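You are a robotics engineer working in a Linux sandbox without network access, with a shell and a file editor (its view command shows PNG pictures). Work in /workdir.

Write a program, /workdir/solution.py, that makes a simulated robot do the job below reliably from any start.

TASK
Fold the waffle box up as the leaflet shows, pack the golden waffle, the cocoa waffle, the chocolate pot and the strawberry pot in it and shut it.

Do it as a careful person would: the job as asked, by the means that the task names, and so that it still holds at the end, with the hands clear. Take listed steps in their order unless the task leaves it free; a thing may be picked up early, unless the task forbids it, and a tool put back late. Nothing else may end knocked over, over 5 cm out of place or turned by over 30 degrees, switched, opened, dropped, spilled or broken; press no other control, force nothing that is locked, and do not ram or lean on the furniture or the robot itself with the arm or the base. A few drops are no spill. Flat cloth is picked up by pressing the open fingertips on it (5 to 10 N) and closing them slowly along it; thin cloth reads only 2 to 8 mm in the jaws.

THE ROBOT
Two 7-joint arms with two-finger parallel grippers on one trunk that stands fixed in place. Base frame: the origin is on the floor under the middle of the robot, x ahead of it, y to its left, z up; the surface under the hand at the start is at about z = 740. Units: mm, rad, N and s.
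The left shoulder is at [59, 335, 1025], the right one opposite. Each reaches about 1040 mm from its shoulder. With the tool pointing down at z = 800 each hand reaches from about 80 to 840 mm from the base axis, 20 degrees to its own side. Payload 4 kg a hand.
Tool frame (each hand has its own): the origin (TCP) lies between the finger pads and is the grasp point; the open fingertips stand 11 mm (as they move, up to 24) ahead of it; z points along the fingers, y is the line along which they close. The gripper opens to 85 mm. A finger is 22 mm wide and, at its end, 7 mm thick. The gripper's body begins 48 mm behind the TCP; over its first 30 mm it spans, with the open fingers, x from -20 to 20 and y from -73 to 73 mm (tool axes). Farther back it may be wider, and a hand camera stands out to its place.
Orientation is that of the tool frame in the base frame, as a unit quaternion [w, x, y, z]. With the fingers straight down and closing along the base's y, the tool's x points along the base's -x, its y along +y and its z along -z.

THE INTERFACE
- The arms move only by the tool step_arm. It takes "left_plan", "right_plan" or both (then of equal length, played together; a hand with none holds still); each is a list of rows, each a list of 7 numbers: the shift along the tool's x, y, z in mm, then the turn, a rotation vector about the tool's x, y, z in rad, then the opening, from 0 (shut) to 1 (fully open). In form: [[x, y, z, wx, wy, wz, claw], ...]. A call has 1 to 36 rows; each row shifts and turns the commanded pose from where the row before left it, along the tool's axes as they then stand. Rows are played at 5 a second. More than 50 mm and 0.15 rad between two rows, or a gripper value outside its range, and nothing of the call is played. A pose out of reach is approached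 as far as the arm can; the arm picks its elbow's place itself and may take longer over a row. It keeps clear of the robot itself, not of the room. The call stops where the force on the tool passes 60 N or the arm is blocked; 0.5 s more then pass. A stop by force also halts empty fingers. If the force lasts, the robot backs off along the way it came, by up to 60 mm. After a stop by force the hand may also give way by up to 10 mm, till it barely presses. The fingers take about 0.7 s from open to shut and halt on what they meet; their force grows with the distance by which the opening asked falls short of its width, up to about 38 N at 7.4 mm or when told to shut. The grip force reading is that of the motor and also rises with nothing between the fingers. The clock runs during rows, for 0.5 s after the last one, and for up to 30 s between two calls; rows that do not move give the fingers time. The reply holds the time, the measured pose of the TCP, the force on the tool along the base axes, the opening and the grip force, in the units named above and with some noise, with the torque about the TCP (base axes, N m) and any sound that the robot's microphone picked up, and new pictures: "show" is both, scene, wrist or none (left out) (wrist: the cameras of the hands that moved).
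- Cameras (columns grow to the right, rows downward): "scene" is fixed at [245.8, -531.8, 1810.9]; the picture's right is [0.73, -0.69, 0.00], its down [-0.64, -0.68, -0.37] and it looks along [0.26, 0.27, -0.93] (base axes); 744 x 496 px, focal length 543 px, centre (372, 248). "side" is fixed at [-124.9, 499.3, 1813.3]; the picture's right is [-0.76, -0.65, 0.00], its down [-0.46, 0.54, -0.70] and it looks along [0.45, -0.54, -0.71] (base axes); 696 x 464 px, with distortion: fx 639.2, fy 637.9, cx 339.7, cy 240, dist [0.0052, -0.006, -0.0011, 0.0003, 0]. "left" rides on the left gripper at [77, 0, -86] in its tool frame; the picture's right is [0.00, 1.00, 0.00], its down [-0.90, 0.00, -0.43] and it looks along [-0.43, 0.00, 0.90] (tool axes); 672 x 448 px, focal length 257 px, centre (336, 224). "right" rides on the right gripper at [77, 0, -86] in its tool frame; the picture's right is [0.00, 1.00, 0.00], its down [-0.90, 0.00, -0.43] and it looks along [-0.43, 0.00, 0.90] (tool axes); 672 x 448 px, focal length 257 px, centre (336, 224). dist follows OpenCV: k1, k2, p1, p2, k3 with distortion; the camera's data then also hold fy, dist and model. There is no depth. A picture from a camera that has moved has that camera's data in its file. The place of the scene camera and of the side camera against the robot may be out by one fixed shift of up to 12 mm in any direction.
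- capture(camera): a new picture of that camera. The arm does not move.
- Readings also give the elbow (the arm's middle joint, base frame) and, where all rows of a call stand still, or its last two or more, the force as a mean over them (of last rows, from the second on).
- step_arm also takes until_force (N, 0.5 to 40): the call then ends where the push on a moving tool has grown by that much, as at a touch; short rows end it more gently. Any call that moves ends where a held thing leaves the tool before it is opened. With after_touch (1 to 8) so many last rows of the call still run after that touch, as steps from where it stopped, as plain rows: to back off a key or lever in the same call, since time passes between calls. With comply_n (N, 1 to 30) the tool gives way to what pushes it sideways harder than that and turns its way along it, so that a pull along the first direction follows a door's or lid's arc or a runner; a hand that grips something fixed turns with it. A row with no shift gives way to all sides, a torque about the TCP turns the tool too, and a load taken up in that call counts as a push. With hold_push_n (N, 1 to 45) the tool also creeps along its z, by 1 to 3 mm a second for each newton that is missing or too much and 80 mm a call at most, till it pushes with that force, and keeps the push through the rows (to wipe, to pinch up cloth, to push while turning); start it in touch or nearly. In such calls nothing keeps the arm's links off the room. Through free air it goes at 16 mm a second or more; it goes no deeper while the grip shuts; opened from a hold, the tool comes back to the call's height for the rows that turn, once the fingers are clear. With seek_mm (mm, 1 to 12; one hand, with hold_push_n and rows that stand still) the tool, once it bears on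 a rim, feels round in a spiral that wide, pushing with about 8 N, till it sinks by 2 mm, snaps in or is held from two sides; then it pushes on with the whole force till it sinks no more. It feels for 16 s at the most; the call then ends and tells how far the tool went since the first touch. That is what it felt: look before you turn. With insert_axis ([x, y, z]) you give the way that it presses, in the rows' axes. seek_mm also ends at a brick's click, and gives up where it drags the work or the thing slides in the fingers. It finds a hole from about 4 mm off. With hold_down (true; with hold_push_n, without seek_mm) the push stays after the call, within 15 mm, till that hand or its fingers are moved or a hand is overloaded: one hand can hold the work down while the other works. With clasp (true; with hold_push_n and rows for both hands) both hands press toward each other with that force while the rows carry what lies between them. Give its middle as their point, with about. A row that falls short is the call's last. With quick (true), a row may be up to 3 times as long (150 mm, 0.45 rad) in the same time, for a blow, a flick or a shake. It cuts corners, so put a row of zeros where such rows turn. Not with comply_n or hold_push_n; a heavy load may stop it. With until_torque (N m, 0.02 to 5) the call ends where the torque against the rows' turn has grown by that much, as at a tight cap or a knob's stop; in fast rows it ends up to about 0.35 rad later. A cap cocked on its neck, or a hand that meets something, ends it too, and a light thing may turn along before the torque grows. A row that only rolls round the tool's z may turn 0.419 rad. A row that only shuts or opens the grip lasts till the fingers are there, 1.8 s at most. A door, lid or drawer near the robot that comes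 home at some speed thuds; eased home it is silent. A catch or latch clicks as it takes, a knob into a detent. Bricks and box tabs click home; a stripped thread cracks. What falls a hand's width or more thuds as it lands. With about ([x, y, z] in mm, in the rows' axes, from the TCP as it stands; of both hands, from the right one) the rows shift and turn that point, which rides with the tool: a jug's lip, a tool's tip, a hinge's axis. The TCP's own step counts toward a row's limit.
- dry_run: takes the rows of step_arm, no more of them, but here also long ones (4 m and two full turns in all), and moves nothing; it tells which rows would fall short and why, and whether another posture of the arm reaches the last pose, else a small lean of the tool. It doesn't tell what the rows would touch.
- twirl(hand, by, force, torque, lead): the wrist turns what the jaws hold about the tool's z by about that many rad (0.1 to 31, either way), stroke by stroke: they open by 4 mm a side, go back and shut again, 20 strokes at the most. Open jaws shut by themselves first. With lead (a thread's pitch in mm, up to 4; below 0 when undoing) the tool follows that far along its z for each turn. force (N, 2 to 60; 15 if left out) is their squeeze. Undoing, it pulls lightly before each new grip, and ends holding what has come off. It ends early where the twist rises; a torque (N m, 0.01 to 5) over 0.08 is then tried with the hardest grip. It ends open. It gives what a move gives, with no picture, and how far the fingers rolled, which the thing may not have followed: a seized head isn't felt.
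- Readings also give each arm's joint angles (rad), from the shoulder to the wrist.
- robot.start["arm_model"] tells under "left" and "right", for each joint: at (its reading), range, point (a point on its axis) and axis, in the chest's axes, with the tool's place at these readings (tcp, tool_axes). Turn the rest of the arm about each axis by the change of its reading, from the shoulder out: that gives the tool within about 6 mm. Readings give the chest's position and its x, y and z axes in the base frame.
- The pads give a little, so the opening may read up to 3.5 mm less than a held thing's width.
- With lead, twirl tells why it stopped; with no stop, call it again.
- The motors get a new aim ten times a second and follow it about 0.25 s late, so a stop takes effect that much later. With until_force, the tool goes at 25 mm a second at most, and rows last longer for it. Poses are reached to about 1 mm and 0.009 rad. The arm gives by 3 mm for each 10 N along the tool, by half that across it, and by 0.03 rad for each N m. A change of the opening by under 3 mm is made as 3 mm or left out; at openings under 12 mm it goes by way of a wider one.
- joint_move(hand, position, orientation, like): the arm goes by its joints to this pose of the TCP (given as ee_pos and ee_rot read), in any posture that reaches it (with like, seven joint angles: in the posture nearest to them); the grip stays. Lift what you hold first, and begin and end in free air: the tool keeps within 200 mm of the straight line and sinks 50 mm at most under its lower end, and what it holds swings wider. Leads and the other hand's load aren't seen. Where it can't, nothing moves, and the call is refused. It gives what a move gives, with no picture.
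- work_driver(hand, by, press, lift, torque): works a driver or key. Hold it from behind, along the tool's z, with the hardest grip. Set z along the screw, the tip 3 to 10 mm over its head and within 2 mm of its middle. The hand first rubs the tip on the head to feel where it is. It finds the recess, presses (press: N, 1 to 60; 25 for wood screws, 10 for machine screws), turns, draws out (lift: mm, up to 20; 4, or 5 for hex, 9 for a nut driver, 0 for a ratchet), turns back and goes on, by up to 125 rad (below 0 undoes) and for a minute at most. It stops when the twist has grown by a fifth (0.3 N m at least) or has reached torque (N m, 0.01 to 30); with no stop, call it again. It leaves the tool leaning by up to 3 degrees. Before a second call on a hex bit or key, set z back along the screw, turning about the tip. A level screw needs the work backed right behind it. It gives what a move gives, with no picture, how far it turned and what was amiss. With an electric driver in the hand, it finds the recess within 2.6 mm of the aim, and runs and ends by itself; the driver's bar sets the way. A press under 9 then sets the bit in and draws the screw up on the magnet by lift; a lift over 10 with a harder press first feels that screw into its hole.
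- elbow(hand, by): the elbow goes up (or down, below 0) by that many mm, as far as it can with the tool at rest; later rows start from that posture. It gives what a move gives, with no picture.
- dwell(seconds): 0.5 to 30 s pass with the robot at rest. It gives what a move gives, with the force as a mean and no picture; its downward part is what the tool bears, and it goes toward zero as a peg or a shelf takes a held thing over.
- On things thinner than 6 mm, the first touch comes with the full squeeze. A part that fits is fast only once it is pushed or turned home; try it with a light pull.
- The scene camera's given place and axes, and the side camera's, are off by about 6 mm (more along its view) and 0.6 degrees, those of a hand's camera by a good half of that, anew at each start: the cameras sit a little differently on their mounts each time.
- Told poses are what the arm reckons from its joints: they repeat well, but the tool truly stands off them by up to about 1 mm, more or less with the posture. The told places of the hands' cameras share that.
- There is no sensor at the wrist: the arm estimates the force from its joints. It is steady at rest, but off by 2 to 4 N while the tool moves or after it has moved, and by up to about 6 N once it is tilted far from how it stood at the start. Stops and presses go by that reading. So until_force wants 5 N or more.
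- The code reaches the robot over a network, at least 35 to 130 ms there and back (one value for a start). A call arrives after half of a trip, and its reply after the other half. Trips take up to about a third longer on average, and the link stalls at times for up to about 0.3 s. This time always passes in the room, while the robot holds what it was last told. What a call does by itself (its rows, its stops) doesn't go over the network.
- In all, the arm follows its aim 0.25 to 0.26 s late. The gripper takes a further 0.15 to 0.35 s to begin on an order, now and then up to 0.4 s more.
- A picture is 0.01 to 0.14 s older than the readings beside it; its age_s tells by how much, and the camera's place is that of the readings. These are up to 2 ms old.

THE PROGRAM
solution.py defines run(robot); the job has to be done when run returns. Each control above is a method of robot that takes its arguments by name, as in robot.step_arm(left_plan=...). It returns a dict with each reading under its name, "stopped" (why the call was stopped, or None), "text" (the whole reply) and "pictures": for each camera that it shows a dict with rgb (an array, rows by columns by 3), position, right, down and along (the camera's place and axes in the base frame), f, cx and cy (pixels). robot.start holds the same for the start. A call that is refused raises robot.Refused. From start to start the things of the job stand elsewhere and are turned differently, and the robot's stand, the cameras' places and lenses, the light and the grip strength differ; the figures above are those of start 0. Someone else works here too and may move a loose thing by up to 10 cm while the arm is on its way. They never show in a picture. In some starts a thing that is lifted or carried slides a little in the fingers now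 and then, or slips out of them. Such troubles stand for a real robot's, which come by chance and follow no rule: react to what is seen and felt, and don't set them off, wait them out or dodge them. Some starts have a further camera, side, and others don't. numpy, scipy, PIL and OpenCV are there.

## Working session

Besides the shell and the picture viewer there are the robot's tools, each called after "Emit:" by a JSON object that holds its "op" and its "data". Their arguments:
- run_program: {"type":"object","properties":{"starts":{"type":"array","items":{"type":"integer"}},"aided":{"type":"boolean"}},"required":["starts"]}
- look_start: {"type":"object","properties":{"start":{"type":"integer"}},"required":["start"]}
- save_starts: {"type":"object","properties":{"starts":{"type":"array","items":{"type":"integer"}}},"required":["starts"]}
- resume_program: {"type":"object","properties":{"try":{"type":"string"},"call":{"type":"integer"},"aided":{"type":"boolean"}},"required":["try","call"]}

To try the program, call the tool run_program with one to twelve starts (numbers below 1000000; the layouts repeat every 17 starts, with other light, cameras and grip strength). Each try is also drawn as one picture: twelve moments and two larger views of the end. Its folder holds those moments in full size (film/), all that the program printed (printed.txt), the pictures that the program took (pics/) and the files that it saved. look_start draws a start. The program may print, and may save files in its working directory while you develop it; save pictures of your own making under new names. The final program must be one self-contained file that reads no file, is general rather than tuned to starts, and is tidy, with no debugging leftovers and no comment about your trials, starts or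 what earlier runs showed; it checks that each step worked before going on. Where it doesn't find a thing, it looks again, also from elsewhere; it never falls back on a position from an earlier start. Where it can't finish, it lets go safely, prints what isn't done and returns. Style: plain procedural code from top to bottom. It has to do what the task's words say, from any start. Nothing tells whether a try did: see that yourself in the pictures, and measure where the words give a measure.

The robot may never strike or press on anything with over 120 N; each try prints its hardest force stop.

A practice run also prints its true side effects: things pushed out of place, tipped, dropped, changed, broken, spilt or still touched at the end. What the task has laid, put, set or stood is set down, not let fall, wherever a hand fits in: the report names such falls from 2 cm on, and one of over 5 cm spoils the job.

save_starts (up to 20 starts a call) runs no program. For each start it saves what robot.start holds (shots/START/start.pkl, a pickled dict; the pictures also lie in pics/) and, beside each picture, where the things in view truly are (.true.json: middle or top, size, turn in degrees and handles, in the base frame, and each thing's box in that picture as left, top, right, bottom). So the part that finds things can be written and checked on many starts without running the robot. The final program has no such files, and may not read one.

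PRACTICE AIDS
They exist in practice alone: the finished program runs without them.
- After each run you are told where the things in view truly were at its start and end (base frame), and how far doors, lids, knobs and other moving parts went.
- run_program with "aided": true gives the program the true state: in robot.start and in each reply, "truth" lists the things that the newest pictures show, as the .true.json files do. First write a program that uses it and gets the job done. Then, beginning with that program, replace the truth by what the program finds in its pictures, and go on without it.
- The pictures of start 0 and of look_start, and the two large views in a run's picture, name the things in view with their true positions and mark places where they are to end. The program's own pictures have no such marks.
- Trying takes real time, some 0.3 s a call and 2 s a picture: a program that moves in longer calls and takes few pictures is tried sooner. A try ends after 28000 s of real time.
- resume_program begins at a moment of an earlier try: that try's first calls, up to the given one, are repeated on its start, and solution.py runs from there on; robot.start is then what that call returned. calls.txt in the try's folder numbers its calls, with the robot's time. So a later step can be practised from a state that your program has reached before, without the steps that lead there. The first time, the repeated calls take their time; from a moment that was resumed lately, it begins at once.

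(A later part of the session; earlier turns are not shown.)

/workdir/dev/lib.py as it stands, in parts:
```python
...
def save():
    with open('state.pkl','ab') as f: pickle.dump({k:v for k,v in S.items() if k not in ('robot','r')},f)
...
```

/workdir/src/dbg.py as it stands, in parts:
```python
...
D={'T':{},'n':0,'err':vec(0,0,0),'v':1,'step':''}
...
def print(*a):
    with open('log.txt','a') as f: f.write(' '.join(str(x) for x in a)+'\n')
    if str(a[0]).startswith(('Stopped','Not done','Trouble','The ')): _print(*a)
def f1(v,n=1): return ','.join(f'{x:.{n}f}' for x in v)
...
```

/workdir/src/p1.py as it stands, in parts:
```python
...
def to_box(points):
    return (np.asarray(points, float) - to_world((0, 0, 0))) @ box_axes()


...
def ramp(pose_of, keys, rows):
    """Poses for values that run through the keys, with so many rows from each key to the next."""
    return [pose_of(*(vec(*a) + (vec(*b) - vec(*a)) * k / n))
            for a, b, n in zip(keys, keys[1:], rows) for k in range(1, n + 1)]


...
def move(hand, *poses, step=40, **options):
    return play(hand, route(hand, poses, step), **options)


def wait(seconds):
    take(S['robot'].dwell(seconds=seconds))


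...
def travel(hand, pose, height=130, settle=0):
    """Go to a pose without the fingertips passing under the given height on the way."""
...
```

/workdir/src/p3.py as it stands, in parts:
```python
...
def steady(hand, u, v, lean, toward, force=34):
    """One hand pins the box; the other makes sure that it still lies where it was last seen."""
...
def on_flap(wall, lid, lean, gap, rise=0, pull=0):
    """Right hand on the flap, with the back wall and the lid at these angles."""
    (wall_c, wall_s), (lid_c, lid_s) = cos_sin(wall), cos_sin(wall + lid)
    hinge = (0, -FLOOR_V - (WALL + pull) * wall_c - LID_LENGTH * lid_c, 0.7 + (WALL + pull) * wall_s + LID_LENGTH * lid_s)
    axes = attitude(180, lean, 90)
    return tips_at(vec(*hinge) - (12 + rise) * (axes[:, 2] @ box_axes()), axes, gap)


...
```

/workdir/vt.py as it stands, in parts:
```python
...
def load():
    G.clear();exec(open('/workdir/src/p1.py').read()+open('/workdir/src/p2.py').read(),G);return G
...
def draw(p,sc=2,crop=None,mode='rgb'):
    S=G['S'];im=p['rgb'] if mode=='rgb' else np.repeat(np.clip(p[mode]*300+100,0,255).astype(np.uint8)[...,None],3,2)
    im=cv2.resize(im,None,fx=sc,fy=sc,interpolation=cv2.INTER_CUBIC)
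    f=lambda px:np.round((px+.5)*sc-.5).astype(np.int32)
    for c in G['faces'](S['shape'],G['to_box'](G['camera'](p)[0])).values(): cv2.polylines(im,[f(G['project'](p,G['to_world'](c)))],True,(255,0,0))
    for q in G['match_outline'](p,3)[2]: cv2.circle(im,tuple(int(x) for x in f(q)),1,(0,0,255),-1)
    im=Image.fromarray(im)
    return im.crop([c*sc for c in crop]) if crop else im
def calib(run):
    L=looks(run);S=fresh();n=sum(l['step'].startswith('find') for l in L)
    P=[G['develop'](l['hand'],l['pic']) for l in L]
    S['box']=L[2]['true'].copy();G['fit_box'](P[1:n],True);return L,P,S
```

```bash
cd /workdir && ./lp 061_start109 8 8 220; echo; ./lp 061_start102 8 8 220; ls runs/061_start109 runs/061_start109/pics | tail -50
```

```text
== 8 call 217 t 484.6
#218 L -1,154,74 F=-1,1,1 w=0.0/34.6
#219 L -1,118,29 F=-1,1,1 w=0.0/34.8
#220 R -0,-256,59 F=0,2,-1 w=0.0/33.2
#221 R -1,-105,68 F=3,-1,0 w=0.0/32.8 fbe=89 nbe=89 bw=87 lid=43
#222 R -1,-90,93 F=1,1,-0 w=0.0/32.5 lid=49
#223 R -2,-38,106 F=1,0,-0 w=0.0/33.1 bw=90 lid=67
#224 L -1,149,84 F=-1,-0,-0 w=0.0/34.6
#225 L -1,98,84 F=-0,1,-1 w=0.0/33.0 flap=98
#226 R -1,-33,92 F=2,-1,2 w=0.0/33.3 lid=79 flap=100
#227 L -1,146,122 F=-1,-1,-1 w=0.0/34.7 flap=96
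#228 R -1,47,75 F=2,-1,2 w=0.0/33.0 ns=89 lid=92 flap=89
#229 dwel
#230 R -1,48,99 F=0,1,-0 w=0.0/32.6
#231 L 7,331,270 F=-1,-2,-0 w=85.3/0.1
#232 R 92,1,214 F=0,1,-1 w=85.3/0.1
#233 capt right
  > panel_angle lid 30 true 92.0
Trouble: the lid does not stay shut.
#234 L 7,331,270 F=-1,-1,0 w=85.3/0.0
#235 R 92,1,214 F=0,1,-1 w=85.3/0.2
== 8 call 235 t 542.0
#236 L -1,154,73 F=-2,1,-0 w=0.0/34.7
#237 L -1,120,28 F=-1,1,-0 w=0.0/33.8
#238 R -1,-257,59 F=1,1,-0 w=0.0/34.7
#239 R -1,-105,69 F=1,2,-1 w=0.0/34.6
#240 R -2,-91,93 F=1,1,-1 w=0.0/35.0
#241 R -1,-38,105 F=0,-1,-1 w=0.0/34.3
#242 L -0,149,84 F=-0,-1,0 w=0.0/33.9
#243 L -1,99,82 F=-0,-1,-1 w=0.0/34.1
#244 R -2,-34,91 F=1,1,-1 w=0.0/34.3
#245 L -0,147,121 F=-0,-1,-1 w=0.0/34.0
#246 R -1,46,75 F=0,-1,4 w=0.0/33.0
#247 dwel
#248 R -1,48,99 F=1,1,-1 w=0.0/35.1
#249 L 8,331,270 F=-0,-0,-1 w=85.0/0.1
#250 R 92,0,214 F=0,0,-1 w=85.3/0.1
#251 capt right
  > panel_angle lid 40 true 92.2
Trouble: the lid does not stay shut.
#252 L 8,331,270 F=-0,-1,-0 w=85.0/0.0
#253 R 92,0,214 F=0,0,-1 w=85.3/0.0
Not done: shutting the lid.

== 8 call 234 t 519.7
#235 L 0,153,74 F=0,-3,1 w=0.0/33.3
#236 L 1,118,28 F=1,-1,1 w=0.0/33.7
#237 R -0,-257,58 F=0,1,2 w=0.0/30.4
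#238 R 0,-106,68 F=0,-1,1 w=0.0/31.7 fbe=90 nbe=89 bw=87 lid=39
#239 R 0,-92,92 F=0,0,1 w=0.0/30.8 lid=46
#240 R -0,-39,105 F=1,0,1 w=0.0/32.0 bw=90 lid=67 flap=52
#241 L 1,148,84 F=1,-1,0 w=0.0/33.8
#242 L 1,98,83 F=1,2,1 w=0.0/31.5 flap=99
#243 R -0,-35,92 F=-0,-1,4 w=0.0/31.4 lid=79 flap=102
#244 L 1,146,122 F=1,-1,0 w=0.0/34.3 flap=96
#245 R 1,46,75 F=1,-4,6 w=0.0/31.5 lid=92 flap=89
#246 dwel
#247 R 0,46,98 F=0,1,0 w=0.0/30.2
#248 L 17,330,270 F=1,-1,-0 w=85.1/0.0
#249 R 93,-1,213 F=0,-0,-1 w=85.1/0.0
#250 capt right
  > panel_angle lid 76 true 92.0
Trouble: the lid does not stay shut.
#251 L 17,330,270 F=0,-0,-1 w=85.1/0.0
#252 R 93,-0,213 F=0,-1,-1 w=85.1/0.0
== 8 call 252 t 575.6
#253 L 0,153,74 F=2,-2,2 w=0.0/29.8
#254 L 1,119,28 F=2,-1,2 w=0.0/32.1
#255 R 0,-258,59 F=0,-1,0 w=0.0/30.4
#256 R 0,-106,68 F=-0,1,2 w=0.0/29.9
#257 R -0,-92,92 F=-2,0,1 w=0.0/30.0
#258 R 0,-39,105 F=0,-0,-1 w=0.0/30.2
#259 L 1,148,84 F=1,0,0 w=0.0/30.5
#260 L 0,98,82 F=2,0,1 w=0.0/29.2
#261 R -0,-34,91 F=-0,1,1 w=0.0/29.8
#262 L 0,146,121 F=2,-2,0 w=0.0/30.0
#263 R 0,46,75 F=-1,-2,6 w=0.0/32.0
#264 dwel
#265 R -0,47,99 F=2,2,-1 w=0.0/30.0
#266 L 17,330,269 F=0,-0,-0 w=85.1/0.0
#267 R 93,-1,213 F=-2,1,0 w=85.1/0.0
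#268 capt right
  > panel_angle lid 94 true 92.3
#269 R -16,-330,270 F=0,1,0 w=85.1/0.0
101_left.json
101_left.png
112_left.json
112_left.png
134_right.json
134_right.png
141_right.json
141_right.png
148_right.json
148_right.png
158_right.json
158_right.png
168_right.json
168_right.png
178_right.json
178_right.png
186_right.json
186_right.png
197_right.json
197_right.png
202_left.json
202_left.png
204_left.json
204_left.png
206_left.json
206_left.png
216_left.json
216_left.png
218_left.json
218_left.png
220_left.json
220_left.png
231_left.json
231_left.png
233_left.json
233_left.png
235_left.json
235_left.png
245_left.json
245_left.png
247_left.json
247_left.png
249_left.json
249_left.png
259_left.json
259_left.png
277_right.json
277_right.png
296_right.json
296_right.png
```

```bash
cd /workdir && cat tools.py; cat > t9.py <<'E'
from vt import *
load();ims=[]
for r in ('061_start109','061_start102','061_start103','061_start112'):
    L,P,S=calib(r);l=L[-1] if r!='061_start102' else L[-2];p=P[L.index(l)] if False else P[[x['n'] for x in L].index(l['n'])]
    S['box']=l['box'];S['shape']=l['shape'];print(r,l['box'],l['true'])
    ims.append(draw(p,1))
W=Image.new('RGB',(672*2,448*2))
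for k,i in enumerate(ims): W.paste(i,(672*(k%2),448*(k//2)))
W.save('v/a.png')
E
python3 t9.py
```

```text
import json, pickle, glob
import numpy as np
def cam(path):
    c=json.load(open(path))
    for k in ('position','right','down','along'): c[k]=np.array(c[k],float)
    return c
def ray(c,u,v):
    d=c['along']+c['right']*(u-c['cx'])/c['f']+c['down']*(v-c['cy'])/c.get('fy',c['f'])
    return d/np.linalg.norm(d)
def onz(c,u,v,z):
    d=ray(c,u,v); return c['position']+d*(z-c['position'][2])/d[2]
def tri(obs):
    A=np.zeros((3,3));b=np.zeros(3)
    for c,u,v in obs:
        d=ray(c,u,v);M=np.eye(3)-np.outer(d,d);A+=M;b+=M@c['position']
    return np.linalg.solve(A,b)
def proj(c,P):
    P=np.asarray(P,float)-c['position']
    z=P@c['along']
    return np.stack([c['cx']+c['f']*(P@c['right'])/z,c['cy']+c.get('fy',c['f'])*(P@c['down'])/z],-1)
from PIL import Image, ImageDraw
def mont(files,out,cols=3,scale=1.0,rot=0,crop=None):
    ims=[Image.open(f).convert('RGB') if isinstance(f,str) else f for f in files]
    if crop: ims=[i.crop(crop) for i in ims]
    if rot: ims=[i.rotate(rot,expand=True) for i in ims]
    ims=[i.resize((int(i.width*scale),int(i.height*scale)),Image.LANCZOS) for i in ims]
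    W=max(i.width for i in ims);H=max(i.height for i in ims)
    M=Image.new('RGB',(W*cols,H*((len(ims)+cols-1)//cols)))
    for k,i in enumerate(ims):
        M.paste(i,((k%cols)*W,(k//cols)*H))
        if isinstance(files[k],str): ImageDraw.Draw(M).text(((k%cols)*W+3,(k//cols)*H+3),files[k].split('/')[-1],fill=(255,255,0))
    M.save(out)
import cv2
def ortho(img,c,org,ang,xr,yr,s=2,z=742):
    a=np.radians(ang);ex=np.array([np.cos(a),np.sin(a),0]);ey=np.array([-np.sin(a),np.cos(a),0])
    X,Y=np.meshgrid(np.arange(xr[0],xr[1],1/s),np.arange(yr[1],yr[0],-1/s))
    P=np.array([org[0],org[1],z])+X[...,None]*ex+Y[...,None]*ey
    uv=proj(c,P).astype(np.float32)
    return cv2.remap(img,uv[...,0],uv[...,1],cv2.INTER_CUBIC)
061_start109 [ 449.28 -155.41    3.02] [ 450.68 -152.06    2.75]
061_start102 [ 411.11 -180.87    2.89] [ 413.68 -172.06    2.75]
061_start103 [ 458.53 -145.45   -0.44] [ 459.4  -136.91   -0.23]
061_start112 [ 460.53 -129.1    -7.43] [ 465.32 -113.98   -7.19]
```

View /workdir/v/a.png

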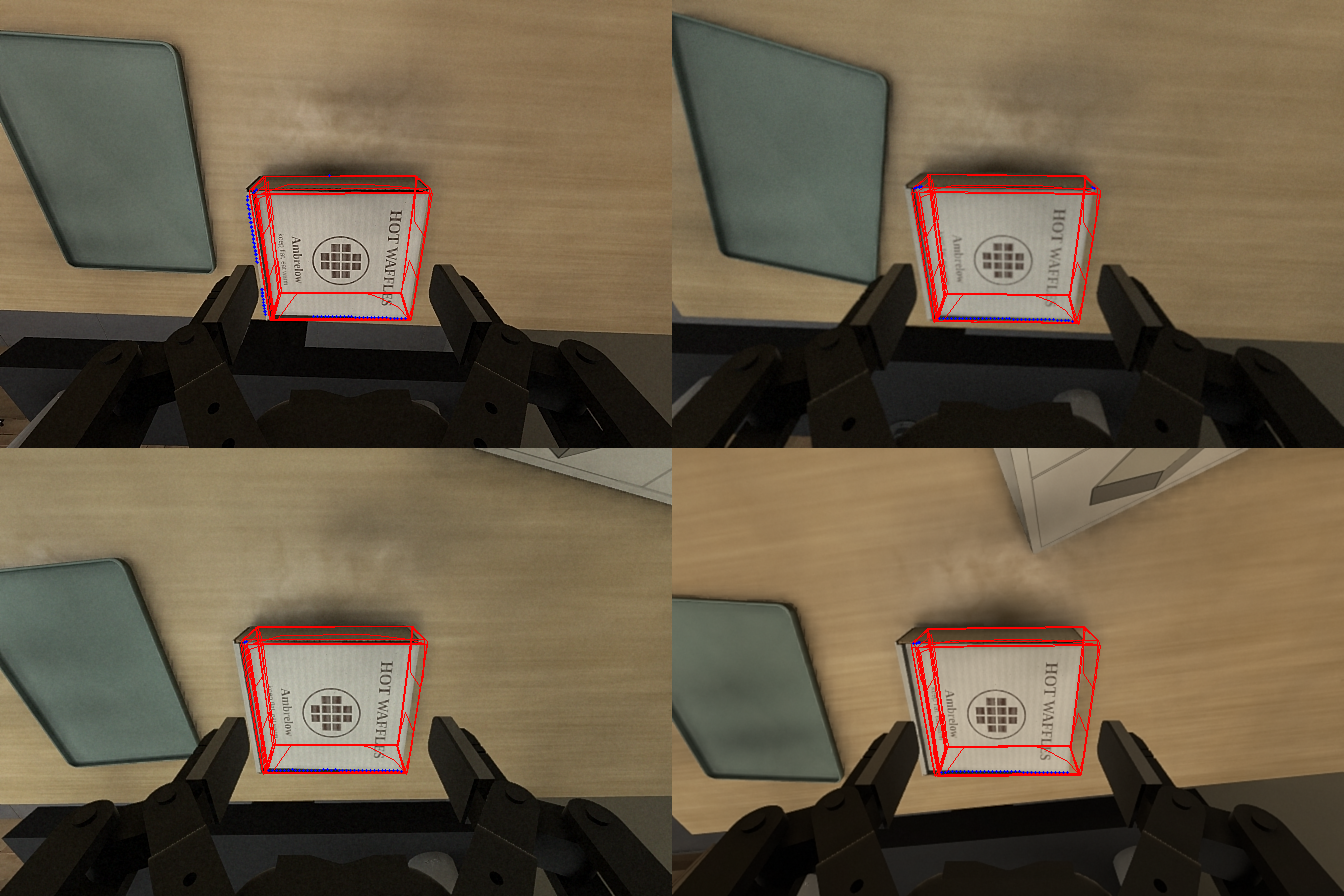

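```bash
cd /workdir && grep -E '^==|capt' runs/061_start112/log.txt | sed 's/ q=[-0-9,]*//' | cut -c1-120; echo; ./lp 061_start103 4 8 170 | grep -E '^==|wt=|iw=|fw=|heard'
```

```text
== 0 call 0 t 0.0
#4 capt right box 480.2,-144.0,-24.0 miss -30.2,-56.0,24.0
#7 capt right box 480.2,-144.0,-24.0 miss -2.9,1.2,0.3
#9 capt right box 480.1,-144.0,-23.9 miss -2.8,1.1,0.2
#11 capt right box 480.0,-143.8,-23.8 miss -2.7,1.0,0.1
#14 capt left box 480.1,-144.0,-24.1 miss -2.8,1.2,0.4
#16 capt left box 480.0,-144.0,-24.2 miss -2.7,1.2,0.5
#18 capt left box 480.1,-144.0,-24.1 miss -2.8,1.2,0.4
== 1 call 18 t 42.8
#24 capt left box 480.2,-144.0,-24.0 miss -0.0,0.2,-0.5
#33 capt left box 480.2,-144.0,-24.0 miss -0.0,0.8,-0.6
#37 capt right box 479.4,-144.0,-24.1 miss 0.8,0.8,-0.5
#43 capt right box 454.8,-139.0,0.0 miss 1.4,1.2,0.0
#49 capt right box 454.8,-139.0,0.0 miss -1.3,0.7,-0.5
#58 capt right box 454.8,-139.0,0.0 miss 0.4,-0.6,-0.5
== 2 call 58 t 136.9
#68 capt right box 455.2,-139.0,0.0 miss -0.0,-0.6,-0.5
== 3 call 68 t 163.8
#75 capt left box 454.2,-138.0,0.0 miss 1.0,-1.6,-0.5
#85 capt left box 454.3,-138.0,-0.1 miss -0.7,-0.4,-0.5
== 4 call 85 t 204.3
#94 capt left box 453.7,-138.0,0.1 miss -0.2,-0.4,-0.7
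== 5 call 110 t 268.5
#117 capt right box 465.0,-135.6,-5.5 miss -11.4,-2.8,5.0
#124 capt right box 464.3,-135.1,-5.2 miss 1.5,-2.7,-0.5
#133 capt right box 464.3,-135.1,-5.2 miss 0.8,-2.0,-0.5
#142 capt right box 465.0,-135.4,-5.5 miss 0.1,-1.8,-0.2
#151 capt right box 464.2,-134.6,-5.0 miss 0.9,-2.5,-0.8
== 6 call 151 t 353.9
#158 capt right box 464.0,-134.0,-5.1 miss 1.1,-3.1,-0.6
#168 capt right box 464.4,-133.9,-4.6 miss -1.8,-2.6,-1.4
== 7 call 170 t 398.3
#172 capt left box 464.0,-133.7,-4.9 miss -1.5,-2.9,-1.1
#174 capt left box 464.0,-133.8,-5.0 miss 0.6,0.4,-0.4
#176 capt left box 464.0,-133.8,-5.0 miss 0.6,0.4,-0.4
#185 capt left box 464.0,-133.7,-4.9 miss 0.6,0.2,-0.5
#187 capt left box 464.0,-133.7,-4.9 miss 1.0,0.2,-0.4
#189 capt left box 464.0,-133.8,-5.0 miss 1.1,0.3,-0.4
#191 capt left box 464.0,-133.8,-5.0 miss 1.1,0.3,-0.4
#200 capt left box 461.5,-129.6,-7.0 miss 3.6,-3.9,1.6
#202 capt left box 461.5,-129.6,-7.0 miss 0.5,-0.0,-0.5
#204 capt left box 461.3,-129.7,-7.2 miss 0.6,0.5,-0.5
#206 capt left box 461.3,-129.7,-7.2 miss 0.6,0.5,-0.5
#215 capt left box 461.5,-129.6,-7.0 miss 0.5,0.4,-0.7
#217 capt left box 461.5,-129.6,-7.0 miss 0.4,0.4,-0.5
#219 capt left box 461.4,-129.7,-7.0 miss -0.3,0.6,-0.5
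#228 capt left box 461.5,-129.6,-7.0 miss -0.4,0.5,-0.5
== 8 call 228 t 507.9
#244 capt right box 465.3,-114.0,-7.2 miss -4.8,-15.1,-0.2
== end call 245 t 566.2 real 333

== 4 call 76 t 183.2
#81 L 4,84,35 F=-0,-0,3 w=50.1/0.2 wt=14 iw=156
#83 L 4,157,110 F=-0,-1,0 w=50.1/0.1 wt=2 iw=92
#89 L 0,99,49 F=1,5,2 w=85.2/1.9 fw=34
#90 L 0,82,65 F=-3,9,11 w=85.5/2.1 fw=57
#91 L 1,67,74 F=1,2,2 w=85.2/1.3 ffe=94 nfe=93 fw=85 wt=-0 iw=84
#92 L -0,90,71 F=1,1,2 w=38.7/1.8 fs=81 ffe=90 nfe=89 fw=88
#93 L -0,89,60 F=-5,-2,16 w=6.0/43.9 fs=88 ns=88 fw=90 wt=53 iw=127
#94 L -0,89,55 F=0,-3,2 w=9.9/1.3 wt=48
#96 L 22,89,28 F=-5,-0,24 w=9.6/0.1 wt=72 iw=105
#97 L 22,90,27 F=-3,0,34 w=6.3/43.7 wt=81 iw=99
#98 L 22,90,27 F=-4,-0,22 w=14.4/0.1 wt=87 iw=92
#99 L 22,91,36 F=-0,-1,0 w=14.4/0.5 wt=64 iw=113
#100 L 21,89,27 F=-7,2,26 w=8.4/0.1 wt=87 iw=92 heard: click, click
#103 L 22,91,36 F=-2,-1,1 w=14.4/0.0 wt=85 iw=94
== 5 call 104 t 252.2
== 6 call 147 t 347.3
#159 R -0,-90,264 F=1,-1,-7 w=2.1/37.2 wt=80 iw=99 bw=73 lid=15 flap=31
== 7 call 166 t 392.5
== 8 call 222 t 496.2
```

```bash
cd /workdir && ./lp 061_start103 6 6 170; ./lp 061_start112 4 5 170 | head -42; ./lp 061_start112 7 7 170 | sed -n 22,40p
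```

```text
== 6 call 147 t 347.3
#148 L -2,-182,135 F=-0,-1,1 w=0.0/33.9
#149 R -19,-330,270 F=2,1,-0 w=85.2/0.1
#150 L 1,27,46 F=0,-1,2 w=0.0/33.2
#151 L 1,26,26 F=-0,-0,2 w=0.0/33.8
#152 L 1,26,25 F=2,-3,21 w=0.0/34.3
#153 R -17,-170,244 F=1,-0,-0 w=85.2/0.0
#154 capt right
  > track_box True box 457.3,-154.0,0.3 MISS -1.9,-2.8,0.1
#155 R -0,-323,123 F=2,0,0 w=56.4/0.1
#156 R -0,-321,38 F=1,4,-1 w=2.1/37.5 flap=89
#157 R 0,-145,219 F=-0,-1,-0 w=2.1/37.6 lid=74 flap=34
#158 dwel
#159 R -0,-90,264 F=1,-1,-7 w=2.1/37.2 wt=80 iw=99 bw=73 lid=15 flap=31
#160 dwel
#161 R -0,-208,219 F=1,1,-0 w=2.1/37.4 lid=26 flap=52
#162 R 0,-186,273 F=-0,-1,-0 w=39.6/0.0 nbe=84 flap=58
#163 R 0,-223,295 F=1,0,0 w=85.2/0.1
#164 capt right
  > panel_angle lid 32 true 25.5
#165 R -19,-330,271 F=1,1,1 w=85.2/0.0
#166 L 2,26,136 F=-1,0,0 w=0.0/34.0
== 4 call 85 t 204.3
#86 R 1,-78,24 F=3,-1,25 w=0.0/23.3
#87 L 4,191,95 F=1,-1,1 w=50.4/0.2
#88 L 5,186,26 F=0,-0,10 w=51.2/2.0
#89 L 6,178,25 F=1,8,10 w=52.5/6.3
#90 L 4,85,34 F=0,1,4 w=50.7/1.1 wt=16 iw=156
#91 dwel
#92 L 3,157,108 F=1,-0,0 w=50.4/0.1 wt=6 iw=92
#93 L -1,228,213 F=1,-1,-0 w=85.3/0.1
#94 capt left
  > panel_angle inner wall 96 true 91.6
#95 L -0,128,92 F=2,-2,0 w=85.3/0.0
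#96 L 1,118,18 F=-1,3,6 w=85.5/0.0
#97 L 1,110,17 F=-1,7,6 w=85.5/0.1
#98 L 1,101,48 F=0,7,1 w=85.5/0.4 fw=31
#99 L 1,84,64 F=-3,10,13 w=85.5/0.2 fw=54 wt=8 iw=95
#100 L 0,67,73 F=1,2,1 w=85.3/0.1 ffe=95 nfe=95 fw=85 wt=4 iw=83
#101 L -0,91,69 F=1,-2,-0 w=40.0/0.1 fs=81 ffe=89 nfe=89 fw=87 iw=85 STOP stopped in row 10 (left hand): the held thing left the tool; the commanded pose is now the measu
#102 L 0,91,68 F=0,-1,0 w=40.3/0.3
#103 L 1,90,55 F=0,-4,10 w=6.0/28.6 fs=88 ns=88 fw=90 wt=55 iw=125
#104 L 0,90,52 F=2,-3,-1 w=8.8/1.6 wt=47 iw=126
#105 L 22,90,43 F=1,1,2 w=9.9/3.9 wt=49
#106 L 23,90,29 F=-4,6,36 w=9.6/4.1 wt=56 iw=122
#107 L 23,91,28 F=-3,6,46 w=8.3/22.0 wt=60 iw=120
#108 L 24,90,27 F=-2,4,32 w=14.3/0.1 ns=90 wt=88 iw=93 heard: click, click
#109 L 23,90,35 F=2,1,1 w=14.3/0.0
#110 L -6,91,104 F=3,1,1 w=40.3/0.3
== 5 call 110 t 268.5
  > best_place 454,-138,-1 margin 23
#111 R 2,-77,134 F=-1,1,1 w=0.0/23.2 wt=86
#112 R -10,-330,269 F=-1,-1,1 w=85.3/0.1
#113 L -2,-186,45 F=0,-1,-0 w=0.0/21.5
#114 L -2,-186,26 F=1,-2,1 w=0.0/21.2
#115 L -2,-185,24 F=1,-0,30 w=0.0/22.1
#116 R -17,-320,242 F=-2,-1,0 w=85.3/0.1
#117 capt right
  > track_box True box 465.9,-137.8,-5.6 MISS 0.9,-2.2,-0.1
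#118 L 2,-186,135 F=2,-1,0 w=0.0/21.1
#119 R 7,-331,268 F=-0,-0,0 w=85.3/0.0
#120 L -3,-185,44 F=0,-2,0 w=0.0/21.6
#121 L -2,-185,26 F=-0,-2,1 w=0.0/21.7
#122 L -3,-185,24 F=-1,-1,29 w=0.0/21.7
  > see_food golden waffle 435.9,-163.8 yaw 174 MISS 0.9,0.2
#186 L -1,58,242 F=1,-1,-0 w=85.3/0.1
#187 capt left
  > track_box True box 465.1,-133.5,-5.4 MISS 1.0,0.2,-0.4
  > see_food cocoa waffle 496.8,208.9 yaw 77 MISS 3.8,-4.1
#188 L -1,345,86 F=1,-0,0 w=69.2/0.2
#189 capt left
  > see_food cocoa waffle 494.9,213.7 yaw 75 MISS 1.9,0.7
#190 L -3,349,87 F=1,-0,1 w=69.2/0.1
#191 capt left
  > see_food cocoa waffle 494.7,214.1 yaw 75 MISS 1.7,1.1
#192 L -3,350,60 F=1,-1,1 w=69.2/0.0
#193 L -3,349,31 F=1,-1,1 w=69.2/0.0
#194 L -3,349,32 F=1,-1,1 w=49.7/2.3
#195 L -26,30,97 F=-1,1,-0 w=49.7/2.2
#196 L -26,30,57 F=0,0,0 w=49.7/2.0
#197 L -26,31,30 F=0,-1,3 w=49.7/1.5
#198 L -26,31,99 F=1,-1,-2 w=59.5/0.0
#199 L 0,57,242 F=1,-0,-1 w=85.3/0.0
```

```bash
cd /workdir && for d in runs/059* runs/061*; do echo $d; ./lp $(basename $d) 6 6 170 | grep -B1 -A3 -m1 'dwel' | grep -v dwel | cut -c1-110;  ./lp $(basename $d) 5 8 170 | grep -o 'wt=[0-9]*' | tr '\n' ' '; echo; done; for d in runs/059* runs/06*; do echo $d $(./lp $(basename $d) 4 4 170 | grep -E 'L 2[0-9],' | sed 's/.* L //; s/ w=.*\(wt=[0-9]*\)/ \1/; s/iw=[0-9]*//; s/ w=[0-9./]*//' | tr '\n' '|' | cut -c1-330); done
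```

```text
runs/059_start104
#162 R -1,-145,219 F=-3,1,0 w=2.0/24.2 lid=73 flap=35
#164 R -1,-91,264 F=-2,-0,-6 w=2.0/24.4 bw=71 lid=18 flap=31
#166 R -0,-208,219 F=0,0,0 w=2.0/24.8 lid=26 flap=52

runs/059_start111
#162 R -0,-144,219 F=-2,-0,-0 w=2.1/20.7 lid=74 flap=34 head pan, tilt: [0.19, 1.07]
#164 R 0,-90,264 F=2,-1,-7 w=2.1/20.1 bw=72 lid=17 flap=30 head pan, tilt: [0.19, 1.07]
#166 R 1,-209,218 F=1,-0,-1 w=2.1/20.5 lid=29 flap=52 head pan, tilt: [0.19, 1.07]

runs/061_start102
#170 R 1,-144,219 F=2,-2,0 w=2.0/35.2 lid=74 flap=34
#172 R 0,-90,264 F=4,-0,-7 w=2.0/35.1 bw=74 lid=15 flap=30
#174 R -0,-209,218 F=0,2,1 w=2.0/35.7 nbe=85 lid=30 flap=51

runs/061_start103
#157 R 0,-145,219 F=-0,-1,-0 w=2.1/37.6 lid=74 flap=34
#159 R -0,-90,264 F=1,-1,-7 w=2.1/37.2 wt=80 iw=99 bw=73 lid=15 flap=31
#161 R -0,-208,219 F=1,1,-0 w=2.1/37.4 lid=26 flap=52
wt=80 
runs/061_start107
#162 R -0,-143,220 F=2,-3,2 w=1.9/30.7 lid=74 flap=34
#164 R -1,-90,264 F=3,-2,-4 w=1.9/30.4 bw=72 lid=17 flap=31
#166 R -1,-208,218 F=-2,1,2 w=1.9/30.5 nbe=85 lid=29 flap=52

runs/061_start109
#153 R -0,-144,218 F=3,-2,-1 w=2.2/36.8 lid=75 flap=33
#155 R -1,-90,263 F=2,-1,-8 w=2.2/36.4 bw=70 lid=20 flap=30
#157 R -0,-209,218 F=1,0,-1 w=2.2/36.6 nbe=85 lid=30 flap=51

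runs/061_start110
#168 R 0,-144,218 F=1,-0,1 w=1.9/27.9 lid=74 flap=34
#170 R -1,-90,263 F=2,0,-7 w=1.9/27.7 bw=75 lid=13 flap=31
#172 R -0,-208,218 F=-2,0,0 w=1.9/27.4 nbe=85 lid=27 flap=52

runs/061_start112
#161 R -2,-145,217 F=-4,0,1 w=2.1/22.6 lid=74 flap=35
#163 R -2,-90,259 F=-4,-1,-5 w=2.1/22.9 wt=84 iw=95 bw=71 lid=19 flap=30
#165 R 1,-208,216 F=-1,0,2 w=2.3/22.8 fbe=85 lid=30 flap=51
wt=86 wt=84 
runs/059_start104 21,89,41 F=-1,-2,-2 |21,88,27 F=-5,3,27 wt=72 |21,89,27 F=-6,3,33 wt=81 |21,88,26 F=-5,2,25 wt=87 heard: click, click|22,90,35 F=1,0,-3 wt=85 |
runs/059_start111 20,89,44 F=-3,-1,2 wt=48 head pan, tilt: [0.19, 1.07]|21,89,27 F=-8,5,34 wt=73 head pan, tilt: [0.19, 1.07]|22,90,26 F=-9,6,42 wt=81 head pan, tilt: [0.19, 1.07]|22,89,26 F=-4,3,31 wt=88 head pan, tilt: [0.19, 1.07] heard: click, click|21,90,36 F=-2,1,2 wt=86 head pan, tilt: [0.19, 1.07]|
runs/060_start102 21,89,44 F=0,-3,-0|22,88,27 F=-4,3,22 wt=72 |23,90,27 F=-5,6,28 wt=75 |23,89,26 F=-2,2,20 wt=84 |23,91,37 F=2,-0,-2 wt=62 |22,89,27 F=-4,4,21 wt=72 |23,90,27 F=-5,7,26 wt=76 |22,89,26 F=-2,4,21 wt=86 |23,91,36 F=3,-0,-1 wt=63 |23,89,27 F=-4,5,22 wt=72 |23,90,27 F=-5,9,32 wt=77 |23,89,26 F=-3,6,22 wt=87 heard: click, click|23,91
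runs/060_start107 21,89,43 F=-2,-3,2|22,88,27 F=-5,3,25 wt=72 |22,89,27 F=-7,7,34 wt=77|22,88,26 F=-5,3,23 wt=87 heard: click, click|22,90,36 F=-0,0,-1|
runs/060_start108 20,90,42 F=-1,-4,3 |22,89,28 F=-3,3,28 wt=73 |22,90,27 F=-3,1,33 wt=79 |22,89,27 F=-2,1,25 wt=88 heard: click, click|21,91,36 F=0,-1,-1 wt=86|
runs/060_start112 21,90,42 F=1,-2,-0 |21,90,28 F=-3,1,35 wt=73 |22,90,27 F=-1,4,39 wt=85 |22,89,27 F=-2,3,31 wt=88 heard: click, click|22,91,35 F=3,2,0 wt=86 |
runs/060_start117 21,89,43 F=-2,-4,-1 |21,88,28 F=-5,2,23 wt=72 |21,89,28 F=-6,2,30 wt=76|21,88,27 F=-5,1,22 wt=87 heard: click, click|22,91,35 F=-0,-0,-3 wt=84 |
runs/060_start118 21,89,42 F=-2,-1,-2 |22,89,28 F=-6,4,27 wt=73 |22,90,27 F=-5,4,34 wt=78 |22,89,27 F=-4,1,25 wt=88 heard: click, click|21,90,36 F=-0,1,-1 wt=85 |
runs/061_start102 21,89,43 F=0,-3,-1 wt=47|21,88,27 F=-4,2,21 wt=72 |21,90,27 F=-7,6,25 wt=75|22,89,26 F=-2,3,21 wt=85 |21,91,36 F=2,1,-2 wt=62 |21,89,27 F=-4,5,22 wt=72 |21,90,27 F=-7,9,26 wt=77 |21,88,27 F=-4,5,21 wt=87 |22,91,36 F=2,0,-2 wt=65 |22,89,27 F=-3,6,23 wt=72 |22,90,27 F=-3,9,30 wt=79 |22,88,26 F=-1,4,22 wt=87 heard: click, click|22
runs/061_start103 21,90,43 F=-2,-4,-0|22,89,28 F=-5,-0,24 wt=72 |22,90,27 F=-3,0,34 wt=81 |22,90,27 F=-4,-0,22 wt=87 |22,91,36 F=-0,-1,0 wt=64 |21,89,27 F=-7,2,26 wt=87 heard: click, click|22,90,27 F=-7,1,35|22,89,27 F=-6,0,23|22,91,36 F=-2,-1,1 wt=85 |
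runs/061_start107 22,89,43 F=-1,-3,-1|22,88,26 F=-4,3,24 wt=87 |22,90,27 F=-8,7,31|22,89,26 F=-5,3,24 heard: click, click|22,90,36 F=-1,-1,-0|
runs/061_start109 20,89,44 F=-2,-2,0|21,88,28 F=-5,4,24 wt=72 |21,90,28 F=-6,8,32 wt=75 |22,88,27 F=-5,5,23 wt=87 |22,90,36 F=1,2,2 wt=85 heard: click, click|
runs/061_start110 21,89,44 F=-6,0,6 wt=50|23,89,30 F=-2,0,4 wt=53 STOP stopped in row 7 (left hand): the held thing left the tool; the commanded pose is now the measured one|24,89,29 F=-6,5,29 wt=56 |24,89,29 F=-7,5,35|24,88,28 F=-6,3,27 wt=72 |22,90,36 F=-2,0,2 wt=53 |23,89,28 F=-7,6,29 wt=64 |22,90,28 F=-10,9,35 wt=66|23,89,27 F=-5,6,26 wt=87
runs/061_start112 22,90,43 F=1,1,2 wt=49|23,90,29 F=-4,6,36 wt=56 |23,91,28 F=-3,6,46 wt=60 |24,90,27 F=-2,4,32 wt=88 heard: click, click|23,90,35 F=2,1,1|
```

```bash
cd /workdir && cat > x1.py <<'E'

def raise_lid():
    steady('left', 0, 18, 18, 90, 24)
    travel('right', on_flap(0, 0, 0, 56, 90))
    move('right', on_flap(0, 0, 0, 56, 30), on_flap(0, 0, 0, 56),
         *ramp(on_flap, [(0, 0, 0, 56), (0, 0, 0, 0), (0, 0, 0, 0)], [5, 3]))
    move('right', *ramp(on_flap, [(0, 0, 0, 0), (3, 30, 10, 0), (8, 60, 22, 0), (10, 75, 28, 0)], [4, 4, 3]))
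    wait(1)
    for p in ramp(on_flap, [(10, 75, 28, 0, 0, 0), (30, 55, 30, 0, 0, 1), (55, 30, 30, 0, 0, 2),
                                  (80, 8, 30, 0, 0, 2)], [3, 3, 3]):
        move('right', p); r=S['reply']; print('   left', f1(to_box(r['left_ee_pos'])), f1(r['left_wrist_force']), D['T']['waffle box wall top']['now'], D['T']['waffle box']['centre'])
    wait(4)
    r=S['robot'].capture(camera='scene')
    print(D['T']['waffle box'])
E
./b v -r 061_start103 6 -o "{'to':6}" -x x1.py
```

```text
runs/061_start103 resume at call 147
```

Emit:
{"op": "resume_program", "data": {"try": "061_start103", "call": 147, "aided": true}}

```text
start 103: the program ran to its end; ended at 381 s after 22 calls; force stops 0; side effects: waffle box is still touched; waffle box flap is still touched; waffle box roll is still touched; picture: runs/062_start103/film.png
truly, at the start (base frame, mm): waffle box middle [495.0, -201.0, 741.0], turned 173.0 degrees; golden waffle middle [567.0, 167.0, 754.0], turned -80.0 degrees; waffle box inside top [495.0, -202.0, 742.0], turned 173.0 degrees; cocoa waffle middle [480.0, 160.0, 754.0], turned -89.0 degrees; chocolate pot middle [391.0, 195.0, 755.0], turned -85.0 degrees; strawberry pot middle [398.0, 111.0, 755.0], turned -85.0 degrees; order tray middle [483.0, 160.0, 746.0], turned -85.0 degrees; waffle box right side middle [381.0, -186.0, 741.0], turned to -0.0 degrees (shut 90.0, open 0.0); waffle box right front ear middle [396.0, -68.0, 741.0], turned to -0.0 degrees (shut 90.0, open 0.0); waffle box front wall middle [510.0, -82.0, 741.0], turned to -0.0 degrees (shut 90.0, open 0.0); waffle box wall top middle [514.0, -53.0, 741.0], turned to -0.0 degrees (shut 90.0, open 0.0); waffle box inner wall middle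 [517.0, -25.0, 741.0], turned to -0.0 degrees (shut 90.0, open 0.0); waffle box right back ear middle [366.0, -304.0, 741.0], turned to 0.0 degrees (shut 90.0, open 0.0); waffle box left front ear middle [624.0, -97.0, 741.0], turned to -0.0 degrees (shut 90.0, open 0.0); waffle box left side middle [610.0, -215.0, 741.0], turned to -0.0 degrees (shut 90.0, open 0.0); waffle box back wall middle [480.0, -319.0, 741.0], turned to -0.0 degrees (shut 90.0, open 0.0)
truly, at the end (base frame, mm): waffle box middle [459.0, -151.0, 742.0], turned -180.0 degrees; golden waffle middle [567.0, 167.0, 754.0], turned -80.0 degrees; waffle box inside top [459.0, -152.0, 743.0], turned -180.0 degrees; cocoa waffle middle [480.0, 160.0, 754.0], turned -89.0 degrees; chocolate pot middle [391.0, 195.0, 755.0], turned -85.0 degrees; strawberry pot middle [398.0, 111.0, 755.0], turned -85.0 degrees; waffle box lid flap middle [459.0, -252.0, 991.0], turned to 31.1 degrees (shut 90.0, open 0.0); waffle box inner wall middle [459.0, -64.0, 769.0], turned to 94.8 degrees (shut 90.0, open 0.0); waffle box front wall middle [459.0, -58.0, 768.0], turned to 89.5 degrees (shut 90.0, open 0.0); waffle box wall top middle [459.0, -60.0, 795.0], turned to 84.4 degrees (shut 90.0, open 0.0); waffle box right front ear middle [399.0, -61.0, 768.0], turned to 89.8 degrees (shut 90.0, open 0.0); waffle box left front ear middle [518.0, -61.0, 768.0], turned to 89.6 degrees (shut 90.0, open 0.0); waffle box right side middle [370.0, -151.0, 769.0], turned to 89.0 degrees (shut 90.0, open 0.0); waffle box left side middle [548.0, -151.0, 769.0], turned to 89.3 degrees (shut 90.0, open 0.0); waffle box lid middle [459.0, -261.0, 883.0], turned to 15.0 degrees (shut 90.0, open 0.0); waffle box back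 wall middle [459.0, -251.0, 769.0], turned to 72.9 degrees (shut 90.0, open 0.0)
truly, parts that move: waffle box right side turns from 90 (shut) to 0 (open) degrees: -0 at the start, -0 to 143.2 on the way, 89 at the end; waffle box right front ear turns from 90 (shut) to 0 (open) degrees: -0 at the start, -11.1 to 145.7 on the way, 89.8 at the end; waffle box front wall turns from 90 (shut) to 0 (open) degrees: -0 at the start, -0.1 to 90.5 on the way, 89.5 at the end; waffle box wall top turns from 90 (shut) to 0 (open) degrees: -0 at the start, -0.3 to 87.9 on the way, 84.4 at the end; waffle box inner wall turns from 90 (shut) to 0 (open) degrees: -0 at the start, -0 to 156.3 on the way, 94.8 at the end; waffle box right back ear turns from 90 (shut) to 0 (open) degrees: 0 at the start, -11 to 144.9 on the way, 82.1 at the end; waffle box left front ear turns from 90 (shut) to 0 (open) degrees: -0 at the start, -9.2 to 147.4 on the way, 89.6 at the end; waffle box left side turns from 90 (shut) to 0 (open) degrees: -0 at the start, -0 to 142.3 on the way, 89.3 at the end
```

```bash
cd /workdir && ./lp 062 6 6 400 | tail -24
```

```text
#156 R 1,-320,38 F=3,4,2 w=2.1/37.2 flap=90
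#157 R 0,-144,219 F=4,-2,0 w=2.1/37.4 lid=74 flap=34
#158 dwel
#159 R 0,-143,224 F=1,-0,-2 w=2.1/37.7 lid=68
   left 1.3,25.4,24.5 1.2,-3.0,23.3 84.8 [459.0, -151.0, 741.0]
#160 R 0,-140,230 F=0,-0,-3 w=2.1/37.4 lid=62
   left 1.3,25.4,24.5 1.4,-2.9,23.2 84.8 [459.0, -151.0, 741.0]
#161 R 0,-137,235 F=1,-0,-5 w=2.1/37.5 lid=56
   left 1.3,25.5,24.7 1.0,-2.5,23.5 84.4 [459.0, -151.0, 741.0]
#162 R 0,-133,243 F=2,-1,-2 w=2.1/37.7 fbe=86 lid=45 flap=36
   left 1.3,25.5,24.5 1.1,-2.9,22.7 84.4 [459.0, -151.0, 741.0]
#163 R 0,-127,249 F=1,-1,-3 w=2.1/37.5 lid=35
   left 1.3,25.5,24.5 1.2,-3.0,22.8 84.4 [459.0, -151.0, 741.0]
#164 R 0,-121,254 F=2,-0,-4 w=2.1/37.7 lid=27
   left 1.3,25.5,24.5 1.1,-3.0,22.5 84.4 [459.0, -151.0, 741.0]
#165 R 0,-112,258 F=1,-1,-6 w=2.1/37.4 bw=64 lid=20
   left 1.3,25.5,24.6 1.0,-2.8,22.7 84.4 [459.0, -151.0, 741.0]
#166 R 0,-101,261 F=1,-1,-7 w=2.1/37.2 bw=69 lid=18 flap=33
   left 1.3,25.6,24.8 0.4,-1.6,23.9 84.4 [459.0, -151.0, 741.0]
#167 R 0,-90,264 F=0,-2,-8 w=2.1/37.6 bw=73 lid=15 flap=31
   left 1.3,25.7,25.0 0.4,-1.3,23.6 84.4 [459.0, -151.0, 742.0]
#168 dwel
#169 capt scene
{'name': 'waffle box', 'centre': [459.0, -151.0, 742.0], 'size': [177.0, 184.0, 2.0], 'yaw': -180.0, 'tilt': 1, 'foot_top_z': [740.0, 744.0]}
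```

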